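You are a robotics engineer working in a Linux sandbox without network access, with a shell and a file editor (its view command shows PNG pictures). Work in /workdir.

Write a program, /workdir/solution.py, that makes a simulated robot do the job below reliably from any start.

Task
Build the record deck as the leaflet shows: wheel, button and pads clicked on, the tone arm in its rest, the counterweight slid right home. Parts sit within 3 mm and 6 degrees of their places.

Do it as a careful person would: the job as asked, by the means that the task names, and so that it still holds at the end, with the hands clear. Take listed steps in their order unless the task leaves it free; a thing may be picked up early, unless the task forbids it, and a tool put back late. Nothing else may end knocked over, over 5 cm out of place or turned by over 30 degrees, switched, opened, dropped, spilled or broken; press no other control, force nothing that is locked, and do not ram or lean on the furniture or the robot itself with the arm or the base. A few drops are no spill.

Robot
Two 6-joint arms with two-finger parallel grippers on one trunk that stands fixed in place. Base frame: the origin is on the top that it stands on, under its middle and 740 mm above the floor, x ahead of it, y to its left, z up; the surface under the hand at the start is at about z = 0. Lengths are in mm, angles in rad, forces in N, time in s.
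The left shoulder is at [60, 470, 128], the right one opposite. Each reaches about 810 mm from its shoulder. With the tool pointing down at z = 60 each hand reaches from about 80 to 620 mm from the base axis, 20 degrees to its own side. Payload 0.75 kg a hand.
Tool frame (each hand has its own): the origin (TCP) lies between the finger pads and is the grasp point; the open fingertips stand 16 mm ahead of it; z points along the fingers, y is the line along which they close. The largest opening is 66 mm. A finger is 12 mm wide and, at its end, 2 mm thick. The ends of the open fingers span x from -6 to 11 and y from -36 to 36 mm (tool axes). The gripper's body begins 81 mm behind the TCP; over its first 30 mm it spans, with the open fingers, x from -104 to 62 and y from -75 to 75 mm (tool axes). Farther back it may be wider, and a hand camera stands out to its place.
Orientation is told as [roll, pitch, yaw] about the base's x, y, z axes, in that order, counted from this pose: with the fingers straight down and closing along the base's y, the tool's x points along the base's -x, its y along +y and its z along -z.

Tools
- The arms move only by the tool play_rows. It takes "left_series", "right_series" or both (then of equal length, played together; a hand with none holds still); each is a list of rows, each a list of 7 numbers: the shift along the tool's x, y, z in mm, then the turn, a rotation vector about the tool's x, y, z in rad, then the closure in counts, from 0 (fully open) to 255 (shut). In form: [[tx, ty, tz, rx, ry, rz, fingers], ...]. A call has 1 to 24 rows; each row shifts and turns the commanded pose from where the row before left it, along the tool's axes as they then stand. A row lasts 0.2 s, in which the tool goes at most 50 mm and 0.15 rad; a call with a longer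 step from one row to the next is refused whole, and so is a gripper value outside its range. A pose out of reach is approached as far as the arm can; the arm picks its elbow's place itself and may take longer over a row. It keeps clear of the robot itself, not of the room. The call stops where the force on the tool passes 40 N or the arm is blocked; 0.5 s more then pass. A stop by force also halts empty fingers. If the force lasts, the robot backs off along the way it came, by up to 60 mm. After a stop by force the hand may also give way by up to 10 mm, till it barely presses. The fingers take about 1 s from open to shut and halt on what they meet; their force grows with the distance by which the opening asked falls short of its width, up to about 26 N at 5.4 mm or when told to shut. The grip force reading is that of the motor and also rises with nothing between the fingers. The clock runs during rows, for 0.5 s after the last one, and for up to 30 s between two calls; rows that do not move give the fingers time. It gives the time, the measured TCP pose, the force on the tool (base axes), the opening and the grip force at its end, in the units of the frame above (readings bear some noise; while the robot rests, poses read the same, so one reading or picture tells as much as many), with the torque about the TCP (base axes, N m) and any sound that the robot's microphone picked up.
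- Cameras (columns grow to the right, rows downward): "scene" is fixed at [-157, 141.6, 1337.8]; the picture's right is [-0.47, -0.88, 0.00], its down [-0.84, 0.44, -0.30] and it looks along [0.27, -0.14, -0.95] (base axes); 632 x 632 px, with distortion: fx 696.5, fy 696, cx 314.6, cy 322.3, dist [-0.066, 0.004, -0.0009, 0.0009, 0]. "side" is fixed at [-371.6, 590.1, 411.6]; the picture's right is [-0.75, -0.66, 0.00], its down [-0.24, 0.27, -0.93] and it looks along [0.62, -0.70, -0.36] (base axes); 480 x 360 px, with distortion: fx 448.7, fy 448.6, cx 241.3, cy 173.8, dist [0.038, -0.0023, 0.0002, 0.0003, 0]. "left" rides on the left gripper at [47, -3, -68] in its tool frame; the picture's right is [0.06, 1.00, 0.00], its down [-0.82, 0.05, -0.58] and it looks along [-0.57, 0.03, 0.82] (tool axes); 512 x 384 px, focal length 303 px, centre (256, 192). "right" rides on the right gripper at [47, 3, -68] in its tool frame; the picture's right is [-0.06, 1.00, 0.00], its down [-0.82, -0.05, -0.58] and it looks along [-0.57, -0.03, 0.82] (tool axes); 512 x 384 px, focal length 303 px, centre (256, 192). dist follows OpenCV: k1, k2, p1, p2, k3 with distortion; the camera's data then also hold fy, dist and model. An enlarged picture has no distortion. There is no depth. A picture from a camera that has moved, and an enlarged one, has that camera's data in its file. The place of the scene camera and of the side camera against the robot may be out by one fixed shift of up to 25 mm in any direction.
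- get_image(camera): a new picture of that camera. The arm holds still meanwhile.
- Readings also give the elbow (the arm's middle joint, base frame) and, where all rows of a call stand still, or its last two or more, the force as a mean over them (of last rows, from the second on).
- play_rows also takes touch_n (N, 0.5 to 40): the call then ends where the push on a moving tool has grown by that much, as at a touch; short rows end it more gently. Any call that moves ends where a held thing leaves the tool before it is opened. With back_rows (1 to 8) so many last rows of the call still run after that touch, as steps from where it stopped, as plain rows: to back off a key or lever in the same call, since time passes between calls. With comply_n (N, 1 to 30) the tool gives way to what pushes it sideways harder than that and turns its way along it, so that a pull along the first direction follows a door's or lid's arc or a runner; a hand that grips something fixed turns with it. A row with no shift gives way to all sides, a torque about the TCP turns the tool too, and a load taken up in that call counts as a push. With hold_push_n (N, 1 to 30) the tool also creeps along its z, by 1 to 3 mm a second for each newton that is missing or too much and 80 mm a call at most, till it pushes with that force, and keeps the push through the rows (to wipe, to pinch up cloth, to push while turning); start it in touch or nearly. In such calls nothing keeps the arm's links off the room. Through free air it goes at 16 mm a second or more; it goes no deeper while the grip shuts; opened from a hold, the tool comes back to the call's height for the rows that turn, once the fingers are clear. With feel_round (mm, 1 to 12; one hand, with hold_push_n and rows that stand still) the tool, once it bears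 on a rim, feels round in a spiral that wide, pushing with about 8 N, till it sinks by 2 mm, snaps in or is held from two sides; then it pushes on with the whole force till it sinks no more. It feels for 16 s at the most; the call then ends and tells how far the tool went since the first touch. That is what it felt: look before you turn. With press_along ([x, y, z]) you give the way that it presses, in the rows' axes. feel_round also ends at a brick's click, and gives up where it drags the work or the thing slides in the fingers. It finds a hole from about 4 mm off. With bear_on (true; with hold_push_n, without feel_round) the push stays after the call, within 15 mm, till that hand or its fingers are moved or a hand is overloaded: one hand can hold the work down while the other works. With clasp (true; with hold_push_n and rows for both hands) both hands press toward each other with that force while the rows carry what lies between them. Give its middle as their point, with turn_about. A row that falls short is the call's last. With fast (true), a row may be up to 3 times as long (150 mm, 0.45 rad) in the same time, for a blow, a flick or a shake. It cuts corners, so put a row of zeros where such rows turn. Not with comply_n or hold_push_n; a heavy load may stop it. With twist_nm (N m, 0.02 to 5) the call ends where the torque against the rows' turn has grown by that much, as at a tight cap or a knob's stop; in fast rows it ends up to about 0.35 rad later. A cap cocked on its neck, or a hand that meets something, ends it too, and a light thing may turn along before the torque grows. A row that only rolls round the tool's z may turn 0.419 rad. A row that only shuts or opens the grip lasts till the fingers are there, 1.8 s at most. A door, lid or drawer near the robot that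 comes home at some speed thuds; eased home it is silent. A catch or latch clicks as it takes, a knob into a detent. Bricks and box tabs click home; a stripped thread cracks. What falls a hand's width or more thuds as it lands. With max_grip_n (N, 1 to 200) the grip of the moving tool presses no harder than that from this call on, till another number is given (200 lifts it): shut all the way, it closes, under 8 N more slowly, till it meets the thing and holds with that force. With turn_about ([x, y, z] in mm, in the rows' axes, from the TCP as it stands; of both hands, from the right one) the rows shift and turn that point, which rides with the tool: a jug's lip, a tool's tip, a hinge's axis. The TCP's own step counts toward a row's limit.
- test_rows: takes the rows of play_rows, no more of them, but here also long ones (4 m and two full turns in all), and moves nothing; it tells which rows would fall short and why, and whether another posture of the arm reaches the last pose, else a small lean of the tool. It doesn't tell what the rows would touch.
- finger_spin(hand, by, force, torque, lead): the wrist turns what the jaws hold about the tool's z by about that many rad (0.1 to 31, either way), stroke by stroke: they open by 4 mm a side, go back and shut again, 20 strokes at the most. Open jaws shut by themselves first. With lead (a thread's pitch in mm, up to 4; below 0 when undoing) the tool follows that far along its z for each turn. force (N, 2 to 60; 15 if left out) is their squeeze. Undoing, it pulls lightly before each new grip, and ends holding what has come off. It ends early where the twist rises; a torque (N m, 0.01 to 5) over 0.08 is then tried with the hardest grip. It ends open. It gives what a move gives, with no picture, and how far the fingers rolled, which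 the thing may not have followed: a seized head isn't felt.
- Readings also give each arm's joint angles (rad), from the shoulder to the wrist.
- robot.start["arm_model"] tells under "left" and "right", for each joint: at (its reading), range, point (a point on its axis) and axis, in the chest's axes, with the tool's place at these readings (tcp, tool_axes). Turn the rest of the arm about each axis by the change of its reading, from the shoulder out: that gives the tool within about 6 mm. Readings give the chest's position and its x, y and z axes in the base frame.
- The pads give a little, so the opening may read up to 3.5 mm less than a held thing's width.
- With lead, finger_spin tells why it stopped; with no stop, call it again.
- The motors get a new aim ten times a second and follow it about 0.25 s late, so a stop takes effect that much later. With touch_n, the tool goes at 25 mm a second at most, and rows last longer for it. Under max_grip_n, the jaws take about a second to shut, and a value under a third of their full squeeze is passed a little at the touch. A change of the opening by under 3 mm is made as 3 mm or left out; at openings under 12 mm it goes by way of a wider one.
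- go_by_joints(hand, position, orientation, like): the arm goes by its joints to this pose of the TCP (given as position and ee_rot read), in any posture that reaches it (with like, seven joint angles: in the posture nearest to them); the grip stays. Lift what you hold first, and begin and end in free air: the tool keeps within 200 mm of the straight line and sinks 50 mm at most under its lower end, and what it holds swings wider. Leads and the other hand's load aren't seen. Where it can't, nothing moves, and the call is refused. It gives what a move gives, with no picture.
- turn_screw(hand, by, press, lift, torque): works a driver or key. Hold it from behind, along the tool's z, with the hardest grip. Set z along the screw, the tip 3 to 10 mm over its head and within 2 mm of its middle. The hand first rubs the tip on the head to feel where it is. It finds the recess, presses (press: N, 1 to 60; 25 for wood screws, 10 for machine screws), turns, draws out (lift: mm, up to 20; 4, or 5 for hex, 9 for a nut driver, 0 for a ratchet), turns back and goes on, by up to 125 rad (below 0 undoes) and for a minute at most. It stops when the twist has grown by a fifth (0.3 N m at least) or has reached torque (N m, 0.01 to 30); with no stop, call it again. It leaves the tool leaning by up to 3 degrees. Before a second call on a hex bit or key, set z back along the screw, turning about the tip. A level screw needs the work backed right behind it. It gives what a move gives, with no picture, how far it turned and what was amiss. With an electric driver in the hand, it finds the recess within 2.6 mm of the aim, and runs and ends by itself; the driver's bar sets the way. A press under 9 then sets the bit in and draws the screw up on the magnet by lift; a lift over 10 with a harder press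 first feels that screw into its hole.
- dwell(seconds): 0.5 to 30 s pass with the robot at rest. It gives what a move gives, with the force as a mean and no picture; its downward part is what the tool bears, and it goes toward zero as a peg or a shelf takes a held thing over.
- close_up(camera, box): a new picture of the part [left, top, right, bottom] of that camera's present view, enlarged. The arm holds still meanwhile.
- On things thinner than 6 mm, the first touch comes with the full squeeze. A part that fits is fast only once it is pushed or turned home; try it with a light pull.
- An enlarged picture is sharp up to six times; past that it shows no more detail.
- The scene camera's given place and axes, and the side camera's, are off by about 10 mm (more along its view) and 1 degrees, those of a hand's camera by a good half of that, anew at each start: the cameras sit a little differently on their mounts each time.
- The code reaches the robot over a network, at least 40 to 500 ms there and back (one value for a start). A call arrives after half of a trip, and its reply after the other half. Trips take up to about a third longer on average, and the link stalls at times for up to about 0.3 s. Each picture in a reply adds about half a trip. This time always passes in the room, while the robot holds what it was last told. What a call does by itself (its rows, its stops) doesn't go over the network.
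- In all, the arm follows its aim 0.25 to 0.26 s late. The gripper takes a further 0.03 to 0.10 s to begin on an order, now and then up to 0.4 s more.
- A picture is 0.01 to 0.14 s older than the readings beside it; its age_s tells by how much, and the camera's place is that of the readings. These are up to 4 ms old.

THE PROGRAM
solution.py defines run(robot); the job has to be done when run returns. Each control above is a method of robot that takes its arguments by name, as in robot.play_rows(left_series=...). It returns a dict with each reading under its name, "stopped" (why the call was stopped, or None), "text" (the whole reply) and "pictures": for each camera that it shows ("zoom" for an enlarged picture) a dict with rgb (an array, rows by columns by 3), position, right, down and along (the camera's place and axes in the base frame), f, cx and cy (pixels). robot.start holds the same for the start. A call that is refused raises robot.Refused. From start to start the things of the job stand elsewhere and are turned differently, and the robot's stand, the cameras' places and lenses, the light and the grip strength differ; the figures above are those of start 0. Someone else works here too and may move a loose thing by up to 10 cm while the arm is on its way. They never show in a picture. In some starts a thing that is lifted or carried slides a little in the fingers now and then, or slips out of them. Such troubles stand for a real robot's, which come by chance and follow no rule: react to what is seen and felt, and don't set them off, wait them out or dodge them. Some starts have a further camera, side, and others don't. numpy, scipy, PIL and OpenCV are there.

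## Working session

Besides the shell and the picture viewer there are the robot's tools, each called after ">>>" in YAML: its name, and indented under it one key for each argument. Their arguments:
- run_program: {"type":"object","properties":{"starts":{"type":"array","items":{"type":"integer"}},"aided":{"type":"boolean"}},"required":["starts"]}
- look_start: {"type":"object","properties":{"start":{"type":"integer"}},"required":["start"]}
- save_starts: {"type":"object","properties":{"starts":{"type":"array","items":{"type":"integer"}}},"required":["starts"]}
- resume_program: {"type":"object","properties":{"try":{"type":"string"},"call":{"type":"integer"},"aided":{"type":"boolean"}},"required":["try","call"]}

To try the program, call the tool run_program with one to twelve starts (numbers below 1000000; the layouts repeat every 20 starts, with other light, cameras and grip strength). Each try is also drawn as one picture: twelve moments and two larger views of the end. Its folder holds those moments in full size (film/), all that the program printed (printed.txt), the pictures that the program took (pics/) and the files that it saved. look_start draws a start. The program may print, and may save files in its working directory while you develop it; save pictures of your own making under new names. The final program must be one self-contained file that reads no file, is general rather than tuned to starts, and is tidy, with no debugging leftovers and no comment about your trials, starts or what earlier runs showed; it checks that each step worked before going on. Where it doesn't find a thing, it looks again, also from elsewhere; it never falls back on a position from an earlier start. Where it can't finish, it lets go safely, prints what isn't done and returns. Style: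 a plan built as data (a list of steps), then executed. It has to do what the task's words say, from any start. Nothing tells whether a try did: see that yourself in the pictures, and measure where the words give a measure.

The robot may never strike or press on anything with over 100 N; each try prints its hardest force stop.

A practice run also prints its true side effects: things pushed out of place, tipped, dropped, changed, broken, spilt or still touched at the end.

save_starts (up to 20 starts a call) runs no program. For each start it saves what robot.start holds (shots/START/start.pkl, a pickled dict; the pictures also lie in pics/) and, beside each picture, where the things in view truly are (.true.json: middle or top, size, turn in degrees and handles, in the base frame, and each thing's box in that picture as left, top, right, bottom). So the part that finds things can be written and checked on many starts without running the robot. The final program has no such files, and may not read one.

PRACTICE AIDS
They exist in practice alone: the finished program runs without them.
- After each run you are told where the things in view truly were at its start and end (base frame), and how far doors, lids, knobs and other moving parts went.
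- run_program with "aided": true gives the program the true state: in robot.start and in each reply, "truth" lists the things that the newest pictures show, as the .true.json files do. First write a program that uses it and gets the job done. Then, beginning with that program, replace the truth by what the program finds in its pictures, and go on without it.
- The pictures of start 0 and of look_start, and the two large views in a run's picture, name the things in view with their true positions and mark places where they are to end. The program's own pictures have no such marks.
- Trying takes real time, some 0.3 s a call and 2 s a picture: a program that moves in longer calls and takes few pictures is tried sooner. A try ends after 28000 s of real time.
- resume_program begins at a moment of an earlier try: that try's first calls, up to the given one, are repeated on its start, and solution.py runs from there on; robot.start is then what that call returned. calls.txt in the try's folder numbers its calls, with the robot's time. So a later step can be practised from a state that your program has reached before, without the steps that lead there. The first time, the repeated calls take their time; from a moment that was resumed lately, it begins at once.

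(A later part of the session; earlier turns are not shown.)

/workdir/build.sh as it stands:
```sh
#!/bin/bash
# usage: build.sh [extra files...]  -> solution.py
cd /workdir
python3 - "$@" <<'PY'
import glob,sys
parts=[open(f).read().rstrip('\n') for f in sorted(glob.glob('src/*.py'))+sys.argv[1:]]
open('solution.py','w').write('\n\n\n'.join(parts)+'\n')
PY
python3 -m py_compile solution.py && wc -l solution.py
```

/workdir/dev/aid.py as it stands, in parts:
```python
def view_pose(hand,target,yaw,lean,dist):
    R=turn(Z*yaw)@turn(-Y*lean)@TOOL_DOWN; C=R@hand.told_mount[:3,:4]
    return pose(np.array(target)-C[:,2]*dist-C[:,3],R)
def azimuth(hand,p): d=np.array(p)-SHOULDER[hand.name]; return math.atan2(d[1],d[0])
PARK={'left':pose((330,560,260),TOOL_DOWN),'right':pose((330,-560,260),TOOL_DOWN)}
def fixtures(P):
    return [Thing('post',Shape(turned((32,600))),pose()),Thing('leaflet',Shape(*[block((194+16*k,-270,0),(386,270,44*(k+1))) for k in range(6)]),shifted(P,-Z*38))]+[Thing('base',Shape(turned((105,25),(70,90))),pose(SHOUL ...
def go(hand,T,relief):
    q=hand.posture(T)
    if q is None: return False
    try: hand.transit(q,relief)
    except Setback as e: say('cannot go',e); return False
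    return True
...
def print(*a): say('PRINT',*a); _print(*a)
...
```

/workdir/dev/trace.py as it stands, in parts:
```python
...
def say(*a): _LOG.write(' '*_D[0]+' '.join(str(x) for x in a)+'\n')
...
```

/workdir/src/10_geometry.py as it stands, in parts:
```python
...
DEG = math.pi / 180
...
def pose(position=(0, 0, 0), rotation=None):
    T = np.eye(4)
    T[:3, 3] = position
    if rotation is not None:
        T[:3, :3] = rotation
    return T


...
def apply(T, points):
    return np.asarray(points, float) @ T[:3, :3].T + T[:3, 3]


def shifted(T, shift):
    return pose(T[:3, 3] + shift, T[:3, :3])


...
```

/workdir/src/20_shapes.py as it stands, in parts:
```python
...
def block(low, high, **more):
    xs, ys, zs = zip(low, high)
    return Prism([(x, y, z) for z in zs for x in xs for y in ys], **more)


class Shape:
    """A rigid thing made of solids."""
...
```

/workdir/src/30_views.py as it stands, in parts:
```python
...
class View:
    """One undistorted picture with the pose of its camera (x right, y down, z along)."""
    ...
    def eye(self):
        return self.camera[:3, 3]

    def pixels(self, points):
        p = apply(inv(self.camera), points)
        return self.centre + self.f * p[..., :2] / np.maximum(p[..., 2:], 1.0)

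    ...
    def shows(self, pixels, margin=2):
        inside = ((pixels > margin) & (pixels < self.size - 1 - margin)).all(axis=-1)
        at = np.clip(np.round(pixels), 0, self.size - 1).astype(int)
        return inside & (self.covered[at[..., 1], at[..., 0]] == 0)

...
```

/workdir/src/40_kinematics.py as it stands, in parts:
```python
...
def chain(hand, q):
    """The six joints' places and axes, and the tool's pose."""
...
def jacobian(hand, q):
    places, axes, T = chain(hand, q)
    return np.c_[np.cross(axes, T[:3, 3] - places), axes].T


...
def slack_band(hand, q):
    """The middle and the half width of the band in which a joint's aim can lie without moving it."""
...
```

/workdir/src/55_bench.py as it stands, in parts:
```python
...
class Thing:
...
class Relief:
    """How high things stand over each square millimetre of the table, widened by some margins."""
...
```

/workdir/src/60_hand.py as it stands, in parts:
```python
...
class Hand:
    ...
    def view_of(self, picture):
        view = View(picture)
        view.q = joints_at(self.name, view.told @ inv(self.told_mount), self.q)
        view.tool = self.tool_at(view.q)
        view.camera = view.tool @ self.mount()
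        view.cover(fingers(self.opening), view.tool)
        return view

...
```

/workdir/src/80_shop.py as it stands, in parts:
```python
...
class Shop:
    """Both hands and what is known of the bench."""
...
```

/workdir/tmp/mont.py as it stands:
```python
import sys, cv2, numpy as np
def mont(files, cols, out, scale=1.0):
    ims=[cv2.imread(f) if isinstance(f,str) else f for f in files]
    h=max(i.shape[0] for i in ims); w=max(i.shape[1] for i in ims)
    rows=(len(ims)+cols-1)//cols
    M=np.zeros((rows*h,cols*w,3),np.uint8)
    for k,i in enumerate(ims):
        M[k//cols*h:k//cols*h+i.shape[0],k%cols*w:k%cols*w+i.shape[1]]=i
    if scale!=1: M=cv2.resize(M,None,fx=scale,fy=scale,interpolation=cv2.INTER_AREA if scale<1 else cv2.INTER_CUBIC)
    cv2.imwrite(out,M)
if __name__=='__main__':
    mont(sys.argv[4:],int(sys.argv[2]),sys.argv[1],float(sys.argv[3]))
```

```bash
cd /workdir && ./L 031_start0 50 150; cat > dev/kfit.py <<'E'
exec(open('/workdir/dev/lib.py').read())
np.set_printoptions(precision=2)
for run in('031_start0','031_start13'):
  D=pickle.load(open(f'runs/{run}/k.pkl','rb'))
  for hand in('left','right'):
    A=[];y=[];free=[]
    for h,q,e,F,M in D:
        if h!=hand: continue
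        T=chain(h,q)[2]; J=jacobian(h,q); L=(J[:3]+np.cross(J[3:].T,T[:3,:3]@(3.7,0,14.8)).T)/1000; d=(e-slack_band(h,q)[0])/DEG
        if F[2]<5: free.append(d); continue
        A.append(d); y.append(-L.T@F)
    A=np.array(A); y=np.array(y)
    print(run,hand,len(A),'free',np.mean(free,0),np.std(free,0))
    for j in range(5):
        c=np.polyfit(y[:,j],A[:,j],1); print('  j',j,'K %.2f off %.2f rms %.2f deg; range %.1f'%(1/c[0],c[1],np.std(A[:,j]-np.polyval(c,y[:,j])),np.ptp(y[:,j])),'K0 %.2f'%((y[:,j]@y[:,j])/(y[:,j]@A[:,j])))
E
python3 dev/kfit.py
```

```text
/workdir/runs/031_start0
left (0, 0, 10) dq [-1.3 -0.5  1.1  0.  -1.7 -0.1] read [ 2.9 -1.2  7.1]
left (0, 0, 20) dq [-1.1 -1.6  2.9 -0.  -3.6  1.2] read [ 5.1 -0.2 17.5]
left (4, 0, 20) dq [-1.1 -1.1  2.5 -0.  -2.6  1.2] read [ 8.5  0.1 19.1]
left (-4, 0, 20) dq [-1.3 -1.   2.3 -0.  -3.1  1. ] read [-2.2 -0.1 16.1]
left (0, 4, 20) dq [-1.4 -1.1  2.5 -0.  -2.6  0.9] read [ 0.3  3.  15.6]
left (0, -4, 20) dq [-0.8 -1.   2.4 -1.3 -2.5  2.6] read [ 2.6 -4.2 19.8]
left (0, 0, 28) dq [-1.1 -2.   4.  -0.  -4.3  1.2] read [ 5.3 -0.8 26. ]
# 23 play_rows | stopped in row 8 (left hand): the force on the tool passed its limit at 40 N (the readings are from after the stop); the commanded po
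stopped in row 8 (left hand): the force on the tool passed its limit at 40 N (the readings are from after the stop); the commanded pose is now the mea
left (0, 0, 10) dq [-0.9 -1.1  1.   8.8  1.3 -5.9] read [ 2.3 -0.6  8.4]
left (0, 0, 20) dq [-0.3 -1.2  2.5  0.5 -0.2  4.1] read [ 5.2 -0.6 15.7]
left (4, 0, 20) dq [-1.2 -2.1  3.2 12.1  0.7 -6.9] read [ 7.7 -0.9 18.7]
left (-4, 0, 20) dq [-1.3 -2.2  3.1  9.6  0.9 -4.9] read [-2.6 -0.5 18. ]
left (0, 4, 20) dq [-0.9 -2.5  3.8  1.4  0.4  4.1] read [ 1.   2.4 16.2]
left (0, -4, 20) dq [-1.2 -2.5  4.5  7.1 -1.4 -2.7] read [ 0.9 -4.7 18.9]
left (0, 0, 28) dq [-0.5 -2.6  4.2 -1.7  0.1  5.9] read [ 2.3 -0.7 28.2]
left (5, 3, 28) dq [-0.9 -3.3  4.   2.   3.3  5.1] read [ 7.1  0.3 29. ]
# 46 play_rows | stopped in row 3 (left hand): the force on the tool passed its limit at 44 N (the readings are from after the stop); the commanded po
stopped in row 3 (left hand): the force on the tool passed its limit at 44 N (the readings are from after the stop); the commanded pose is now the mea
right (0, 0, 10) dq [-0.7 -0.4  0.2 -1.8 -1.  -1.2] read [ 3.  -0.8  9. ]
right (0, 0, 20) dq [-0.7 -0.9  1.3 -1.8 -2.2 -1.1] read [ 1.1 -0.6 15. ]
right (4, 0, 20) dq [-0.8 -2.1  3.6 -2.5 -3.8  2.5] read [11.7 -1.5 17.6]
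right (-4, 0, 20) dq [-0.8 -2.3  3.8 -2.5 -4.5  1.3] read [ 0.6 -1.4 17.8]
right (0, 4, 20) dq [-2.1 -2.1  3.8 -3.1 -4.   1.4] read [ 1.4  3.  15. ]
right (0, -4, 20) dq [-2.  -2.   3.5 -3.1 -3.9  2. ] read [-0.3 -4.8 13.7]
right (0, 0, 28) dq [-2.1 -2.   3.8 -2.5 -4.1  1.7] read [ 6.2 -2.1 27.9]
right (5, 3, 28) dq [-2.2 -2.6  4.5 -2.5 -4.9  2.8] read [10.1  1.3 24.1]
right (-5, -3, 28) dq [-2.5 -2.3  4.1 -1.8 -4.7 -0.1] read [-2.  -5.5 25. ]
right (0, 0, 14) dq [-2.4 -2.1  3.8 -1.8 -2.8 -0.5] read [ 2.4 -1.5 11.4]
right (0, 0, 10) dq [-0.9 -1.8  2.1 -0.8 -5.4 -2.4] read [ 1.5 -0.1  5.9]
right (0, 0, 20) dq [-0.8 -1.4  2.  -0.8 -4.6 -2.3] read [-0.4 -1.  15.1]
right (4, 0, 20) dq [-0.4 -2.2  3.8 -0.3 -2.8 -0.9] read [ 8.6  0.6 19.6]
right (-4, 0, 20) dq [-1.  -2.3  2.1 -0.8 -7.8 -2.6] read [ 0.8  0.1 14. ]
right (0, 4, 20) dq [-1.4 -1.7  1.8 -1.8 -5.3 -0.2] read [ 3.6  2.6 16.4]
right (0, -4, 20) dq [-1.2 -0.8  0.5 -1.1 -3.7 -1.5] read [ 3.2 -5.1 17. ]
right (0, 0, 28) dq [-1.3 -2.2  2.6 -1.1 -6.2 -1.6] read [ 2.6 -0.8 23.2]
right (5, 3, 28) dq [-0.9 -2.5  3.9 -1.7 -4.3  0.3] read [ 5.3  1.  24.1]
right (-5, -3, 28) dq [-0.7 -2.5  3.2 -1.3 -5.9 -2.1] read [-5.1 -2.5 23.1]
right (0, 0, 14) dq [-0.6 -2.   2.3 -2.  -4.3 -0.6] read [ 6.7 -1.4 12.7]
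calls 95 real 351.8108901977539 cpu 2.105828517
031_start0 left 15 free [ 0.    0.1  -0.11 -0.11  0.12  0.06] [0.05 0.14 0.14 0.27 0.07 0.28]
  j 0 K 2.73 off -0.03 rms 0.10 deg; range 3.5 K0 2.80
  j 1 K 4.42 off 0.55 rms 0.15 deg; range 9.9 K0 3.53
  j 2 K 7.43 off 0.09 rms 0.09 deg; range 9.7 K0 6.87
  j 3 K 1.12 off -0.30 rms 0.41 deg; range 1.4 K0 1.02
  j 4 K 2.47 off 0.07 rms 0.15 deg; range 5.2 K0 2.32
031_start0 right 20 free [-0.02  0.17  0.1   0.03 -0.    0.02] [0.04 0.08 0.13 0.05 0.13 0.07]
  j 0 K 3.08 off -0.02 rms 0.10 deg; range 4.0 K0 3.17
  j 1 K 4.17 off 0.59 rms 0.24 deg; range 11.0 K0 3.28
  j 2 K 8.83 off 0.14 rms 0.17 deg; range 8.3 K0 7.34
  j 3 K 1.46 off 0.02 rms 0.10 deg; range 1.7 K0 1.42
  j 4 K 2.87 off 0.05 rms 0.16 deg; range 5.2 K0 2.85
031_start13 left 16 free [-0.    0.02  0.11 -0.15 -0.16  0.13] [0.05 0.11 0.12 0.2  0.09 0.23]
  j 0 K 3.06 off 0.02 rms 0.14 deg; range 2.5 K0 2.99
  j 1 K 4.01 off 0.33 rms 0.21 deg; range 7.8 K0 3.46
  j 2 K 7.44 off 0.08 rms 0.13 deg; range 9.3 K0 6.93
  j 3 K 1.77 off 0.25 rms 0.89 deg; range 0.8 K0 5.32
  j 4 K 2.51 off -0.08 rms 0.15 deg; range 5.2 K0 2.68
031_start13 right 13 free [ 0.04  0.13 -0.19  0.01  0.05 -0.03] [0.02 0.21 0.26 0.1  0.06 0.04]
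  j 0 K 3.10 off 0.06 rms 0.11 deg; range 3.9 K0 3.03
  j 1 K 5.16 off 0.92 rms 0.31 deg; range 8.6 K0 3.38
  j 2 K 10.65 off 0.24 rms 0.28 deg; range 6.4 K0 7.29
  j 3 K 1.48 off 0.08 rms 0.07 deg; range 1.5 K0 1.47
  j 4 K 9.05 off -0.11 rms 0.15 deg; range 4.0 K0 7.79
```

```bash
cd /workdir
sed -i 's/^STIFFNESS = .*/STIFFNESS = np.array([3, 3.5, 7, 1.35, 2.5, 1.25]) \/ DEG/' src/40_kinematics.py
python3 - <<'E'
import pickle,json,numpy as np
for s in range(20):
    d=pickle.load(open(f'/workdir/shots/{s}/start.pkl','rb'))['pictures']
    p=d['scene']; q=d.get('side')
    print(s,np.round(p['position']),np.round(p['along'],2),round(p['f']),p['rgb'].shape[:2],np.round(p['dist'][:2],3),'|',None if q is None else np.round(q['position']))
print({k:(v if k!='rgb' else 0) for k,v in p.items()})
E
python3 tmp/mont.py tmp/m.png 5 0.48 $(for s in 1 2 3 4 5 6 7 8 9 10 11 12 14 15 16 17 18 19; do echo shots/$s/pics/000_scene.png; done)
```

```text
0 [-157.  142. 1338.] [ 0.27 -0.14 -0.95] 696 (632, 632) [-0.066  0.004] | [-372.  590.  412.]
1 [ -98.  242. 1373.] [ 0.22 -0.17 -0.96] 748 (632, 632) [-0.066  0.004] | [ 567. -868.  358.]
2 [  78. -368. 1328.] [ 0.12  0.29 -0.95] 779 (632, 632) [-0.066  0.004] | [-386. -550.  356.]
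3 [ 298.   84. 1048.] [-0.16 -0.05 -0.99] 566 (632, 632) [-0.066  0.004] | [-331.  601.  528.]
4 [ 132. -288. 1433.] [ 0.03  0.17 -0.99] 787 (632, 632) [-0.066  0.004] | [-293.  656.  499.]
5 [-149.  246. 1323.] [ 0.29 -0.19 -0.94] 695 (632, 632) [-0.066  0.004] | [  74. -785.  483.]
6 [  96. -422. 1331.] [ 0.1   0.33 -0.94] 787 (632, 632) [-0.066  0.004] | [ -388. -1356.   809.]
7 [ 254.  218. 1023.] [-0.04 -0.18 -0.98] 604 (632, 632) [-0.066  0.004] | [-172. 1517.  611.]
8 [ -35.  -61. 1030.] [ 0.23  0.05 -0.97] 531 (632, 632) [-0.066  0.004] | [ 323. -844.  502.]
9 [ 221.  250. 1087.] [-0.   -0.3  -0.95] 553 (632, 632) [-0.066  0.004] | [   9. -833.  498.]
10 [-214.  106. 1298.] [ 0.38 -0.04 -0.92] 787 (632, 632) [-0.066  0.004] | [-329. -540.  456.]
11 [-229.   37. 1318.] [ 0.33 -0.03 -0.94] 787 (632, 632) [-0.066  0.004] | [ 832. -475.  524.]
12 [ -11.   32. 1037.] [ 0.2  -0.01 -0.98] 623 (632, 632) [-0.066  0.004] | [-407.  567.  448.]
13 [-164.  116. 1329.] [ 0.28 -0.1  -0.95] 787 (632, 632) [-0.066  0.004] | [-314.  618.  490.]
14 [-131.  -45. 1320.] [ 0.3   0.08 -0.95] 787 (632, 632) [-0.066  0.004] | [ 516. -712.  525.]
15 [-112.   61.  981.] [ 0.35 -0.06 -0.94] 608 (632, 632) [-0.066  0.004] | [ 881. -438.  513.]
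16 [-226.  244. 1314.] [ 0.31 -0.19 -0.93] 787 (632, 632) [-0.066  0.004] | [ 555. -797.  364.]
17 [ -97. -111.  991.] [ 0.3   0.09 -0.95] 476 (632, 632) [-0.066  0.004] | [ 742. -588.  522.]
18 [-100.   28. 1003.] [ 0.32 -0.01 -0.95] 556 (632, 632) [-0.066  0.004] | [524. 747. 338.]
19 [ 212.  152. 1040.] [ 0.01 -0.06 -1.  ] 587 (632, 632) [-0.066  0.004] | [  35. -782.  348.]
{'position': array([ 211.5,  152.1, 1040.5]), 'right': array([-0.9954, -0.0961,  0.    ]), 'down': array([-0.0959,  0.9933, -0.065 ]), 'along': array([ 0.0063, -0.0647, -0.9979]), 'f': 587.2, 'cx': 314.6, 'cy': 322.3, 'fy': 586.8, 'dist': array([-0.066 ,  0.004 , -0.0009,  0.0009,  0.    ]), 'model': 'radial', 'age_s': 0.044, 'rgb': 0}
```

View /workdir/tmp/m.png

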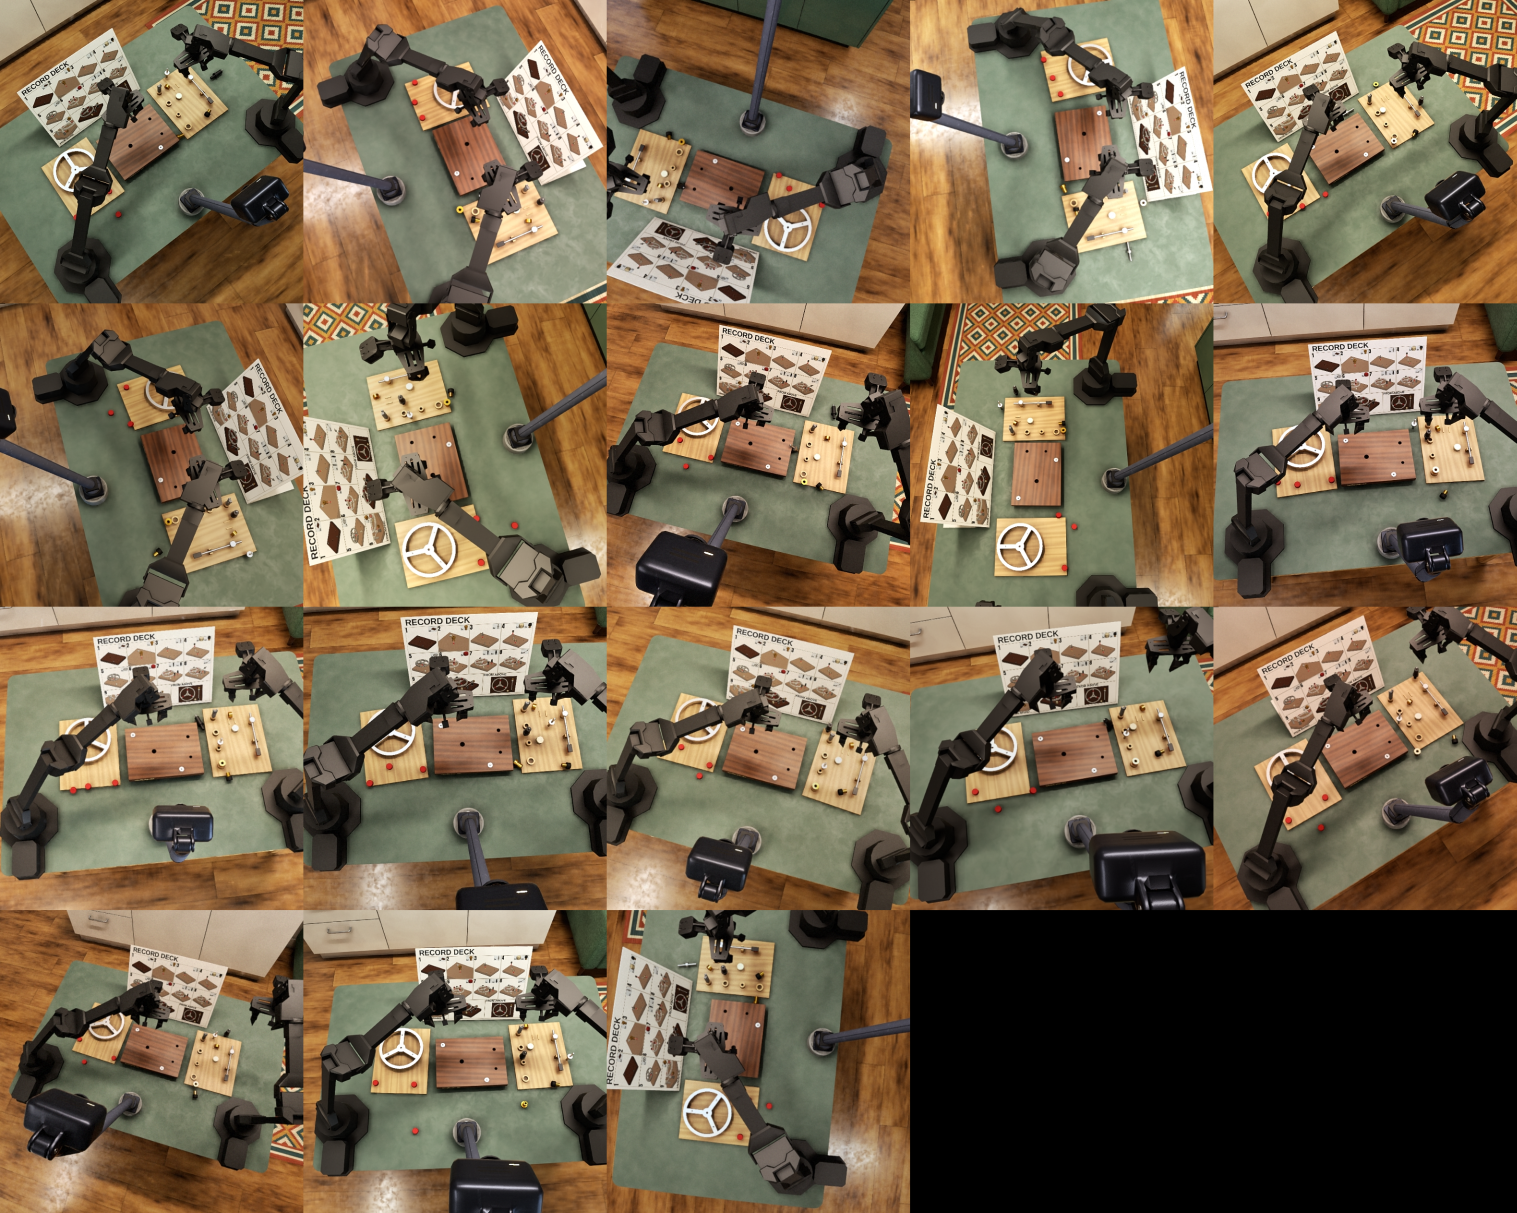

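```bash
cd /workdir && cat > dev/exp11.py <<'E'
def small(p): return {k:(cv2.imencode('.png',np.asarray(v,np.uint8))[1] if k=='rgb' else v) for k,v in p.items()}
def tiles(robot,camera,whole,low,high,scale):
    side=whole.size*min(1,whole.f/(whole.eye[2]*scale)); out=[]
    grid=np.array([(x,y,0) for x in np.arange(low[0],high[0]+1,10) for y in np.arange(low[1],high[1]+1,10)],float)
    px=whole.pixels(grid); px=px[whole.shows(px,-8)]
    lo,hi=np.maximum(px.min(0),0),np.minimum(px.max(0),whole.size); n=np.ceil((hi-lo-.1*side)/(.9*side)).astype(int)
    for c in itertools.product(*[np.linspace(lo[k],max(lo[k],hi[k]-side[k]),max(n[k],1)) for k in(0,1)]):
        c=np.minimum(c,whole.size-side)
        if ((px>c+.05*side)&(px<c+.95*side)).all(1).any():
            out.append(small(robot.close_up(camera=camera,box=[int(round(v)) for v in(*c,*(c+side))])['pictures']['zoom']))
    return out
def experiment(robot):
    shop=Shop(robot); tr=robot.start['truth']; p=[t for t in tr if 'plinth' in t['name']][0]['centre']; P=pose((p[0],p[1],38))
    relief=Relief(fixtures(P)+[Thing('all',Shape(block((-200,-480,0),(290,480,85))),shifted(P,-Z*38))])
    D=dict(start={k:v for k,v in robot.start.items() if k not in('pictures','text')},cal=[],above=[]); D['start']['pictures']={k:small(v) for k,v in robot.start['pictures'].items()}
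    for h in shop.hands: go(h,PARK[h.name],relief)
    r=robot.get_image(camera='scene'); D['scene']=small(r['pictures']['scene']); D['truth']=r['truth']; D['parked']=[h.q for h in shop.hands]
    D['whole']=small(robot.close_up(camera='scene',box=[0,0,632,632])['pictures']['zoom'])
    D['tiles']=tiles(robot,'scene',View(r['pictures']['scene']),(0,-520),(580,500),2.0)
    for h in shop.hands:
        side=1 if h.name=='left' else -1
        for k,(off,yaw,lean,dist) in enumerate((((0,30),0,0,280),((-10,60),50,-5,250),((0,30),-50,0,260),((10,-30),0,25,300),((0,90),20,-15,260),((0,-40),-10,5,250))):
            tgt=apply(P,(off[0],off[1]*side,0))
            if go(h,view_pose(h,tgt,azimuth(h,tgt)+yaw*DEG,lean*DEG,dist),relief):
                D['cal'].append((h.name,h.q,h.opening,small(robot.get_image(camera=h.name)['pictures'][h.name])))
        for xy in((220,-260),(420,-300)) if side<0 else((170,280),):
            tgt=np.array([*xy,0.])
            if go(h,view_pose(h,tgt,azimuth(h,tgt),-15*DEG,330),relief):
                r=robot.get_image(camera=h.name); v=h.view_of(r['pictures'][h.name])
                D['above'].append((h.name,h.q,h.opening,small(r['pictures'][h.name]),tiles(robot,h.name,v,tgt[:2]-170,tgt[:2]+170,1.8)))
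        go(h,PARK[h.name],relief)
    D['truth_end']=robot.get_image(camera='scene')['truth']
    pickle.dump(D,open('data.pkl','wb')); say(len(D['tiles']),len(D['cal']),[len(a[4]) for a in D['above']])
E
./build.sh dev/world.py dev/trace.py dev/aid.py dev/exp11.py
```

```text
1743 solution.py
```

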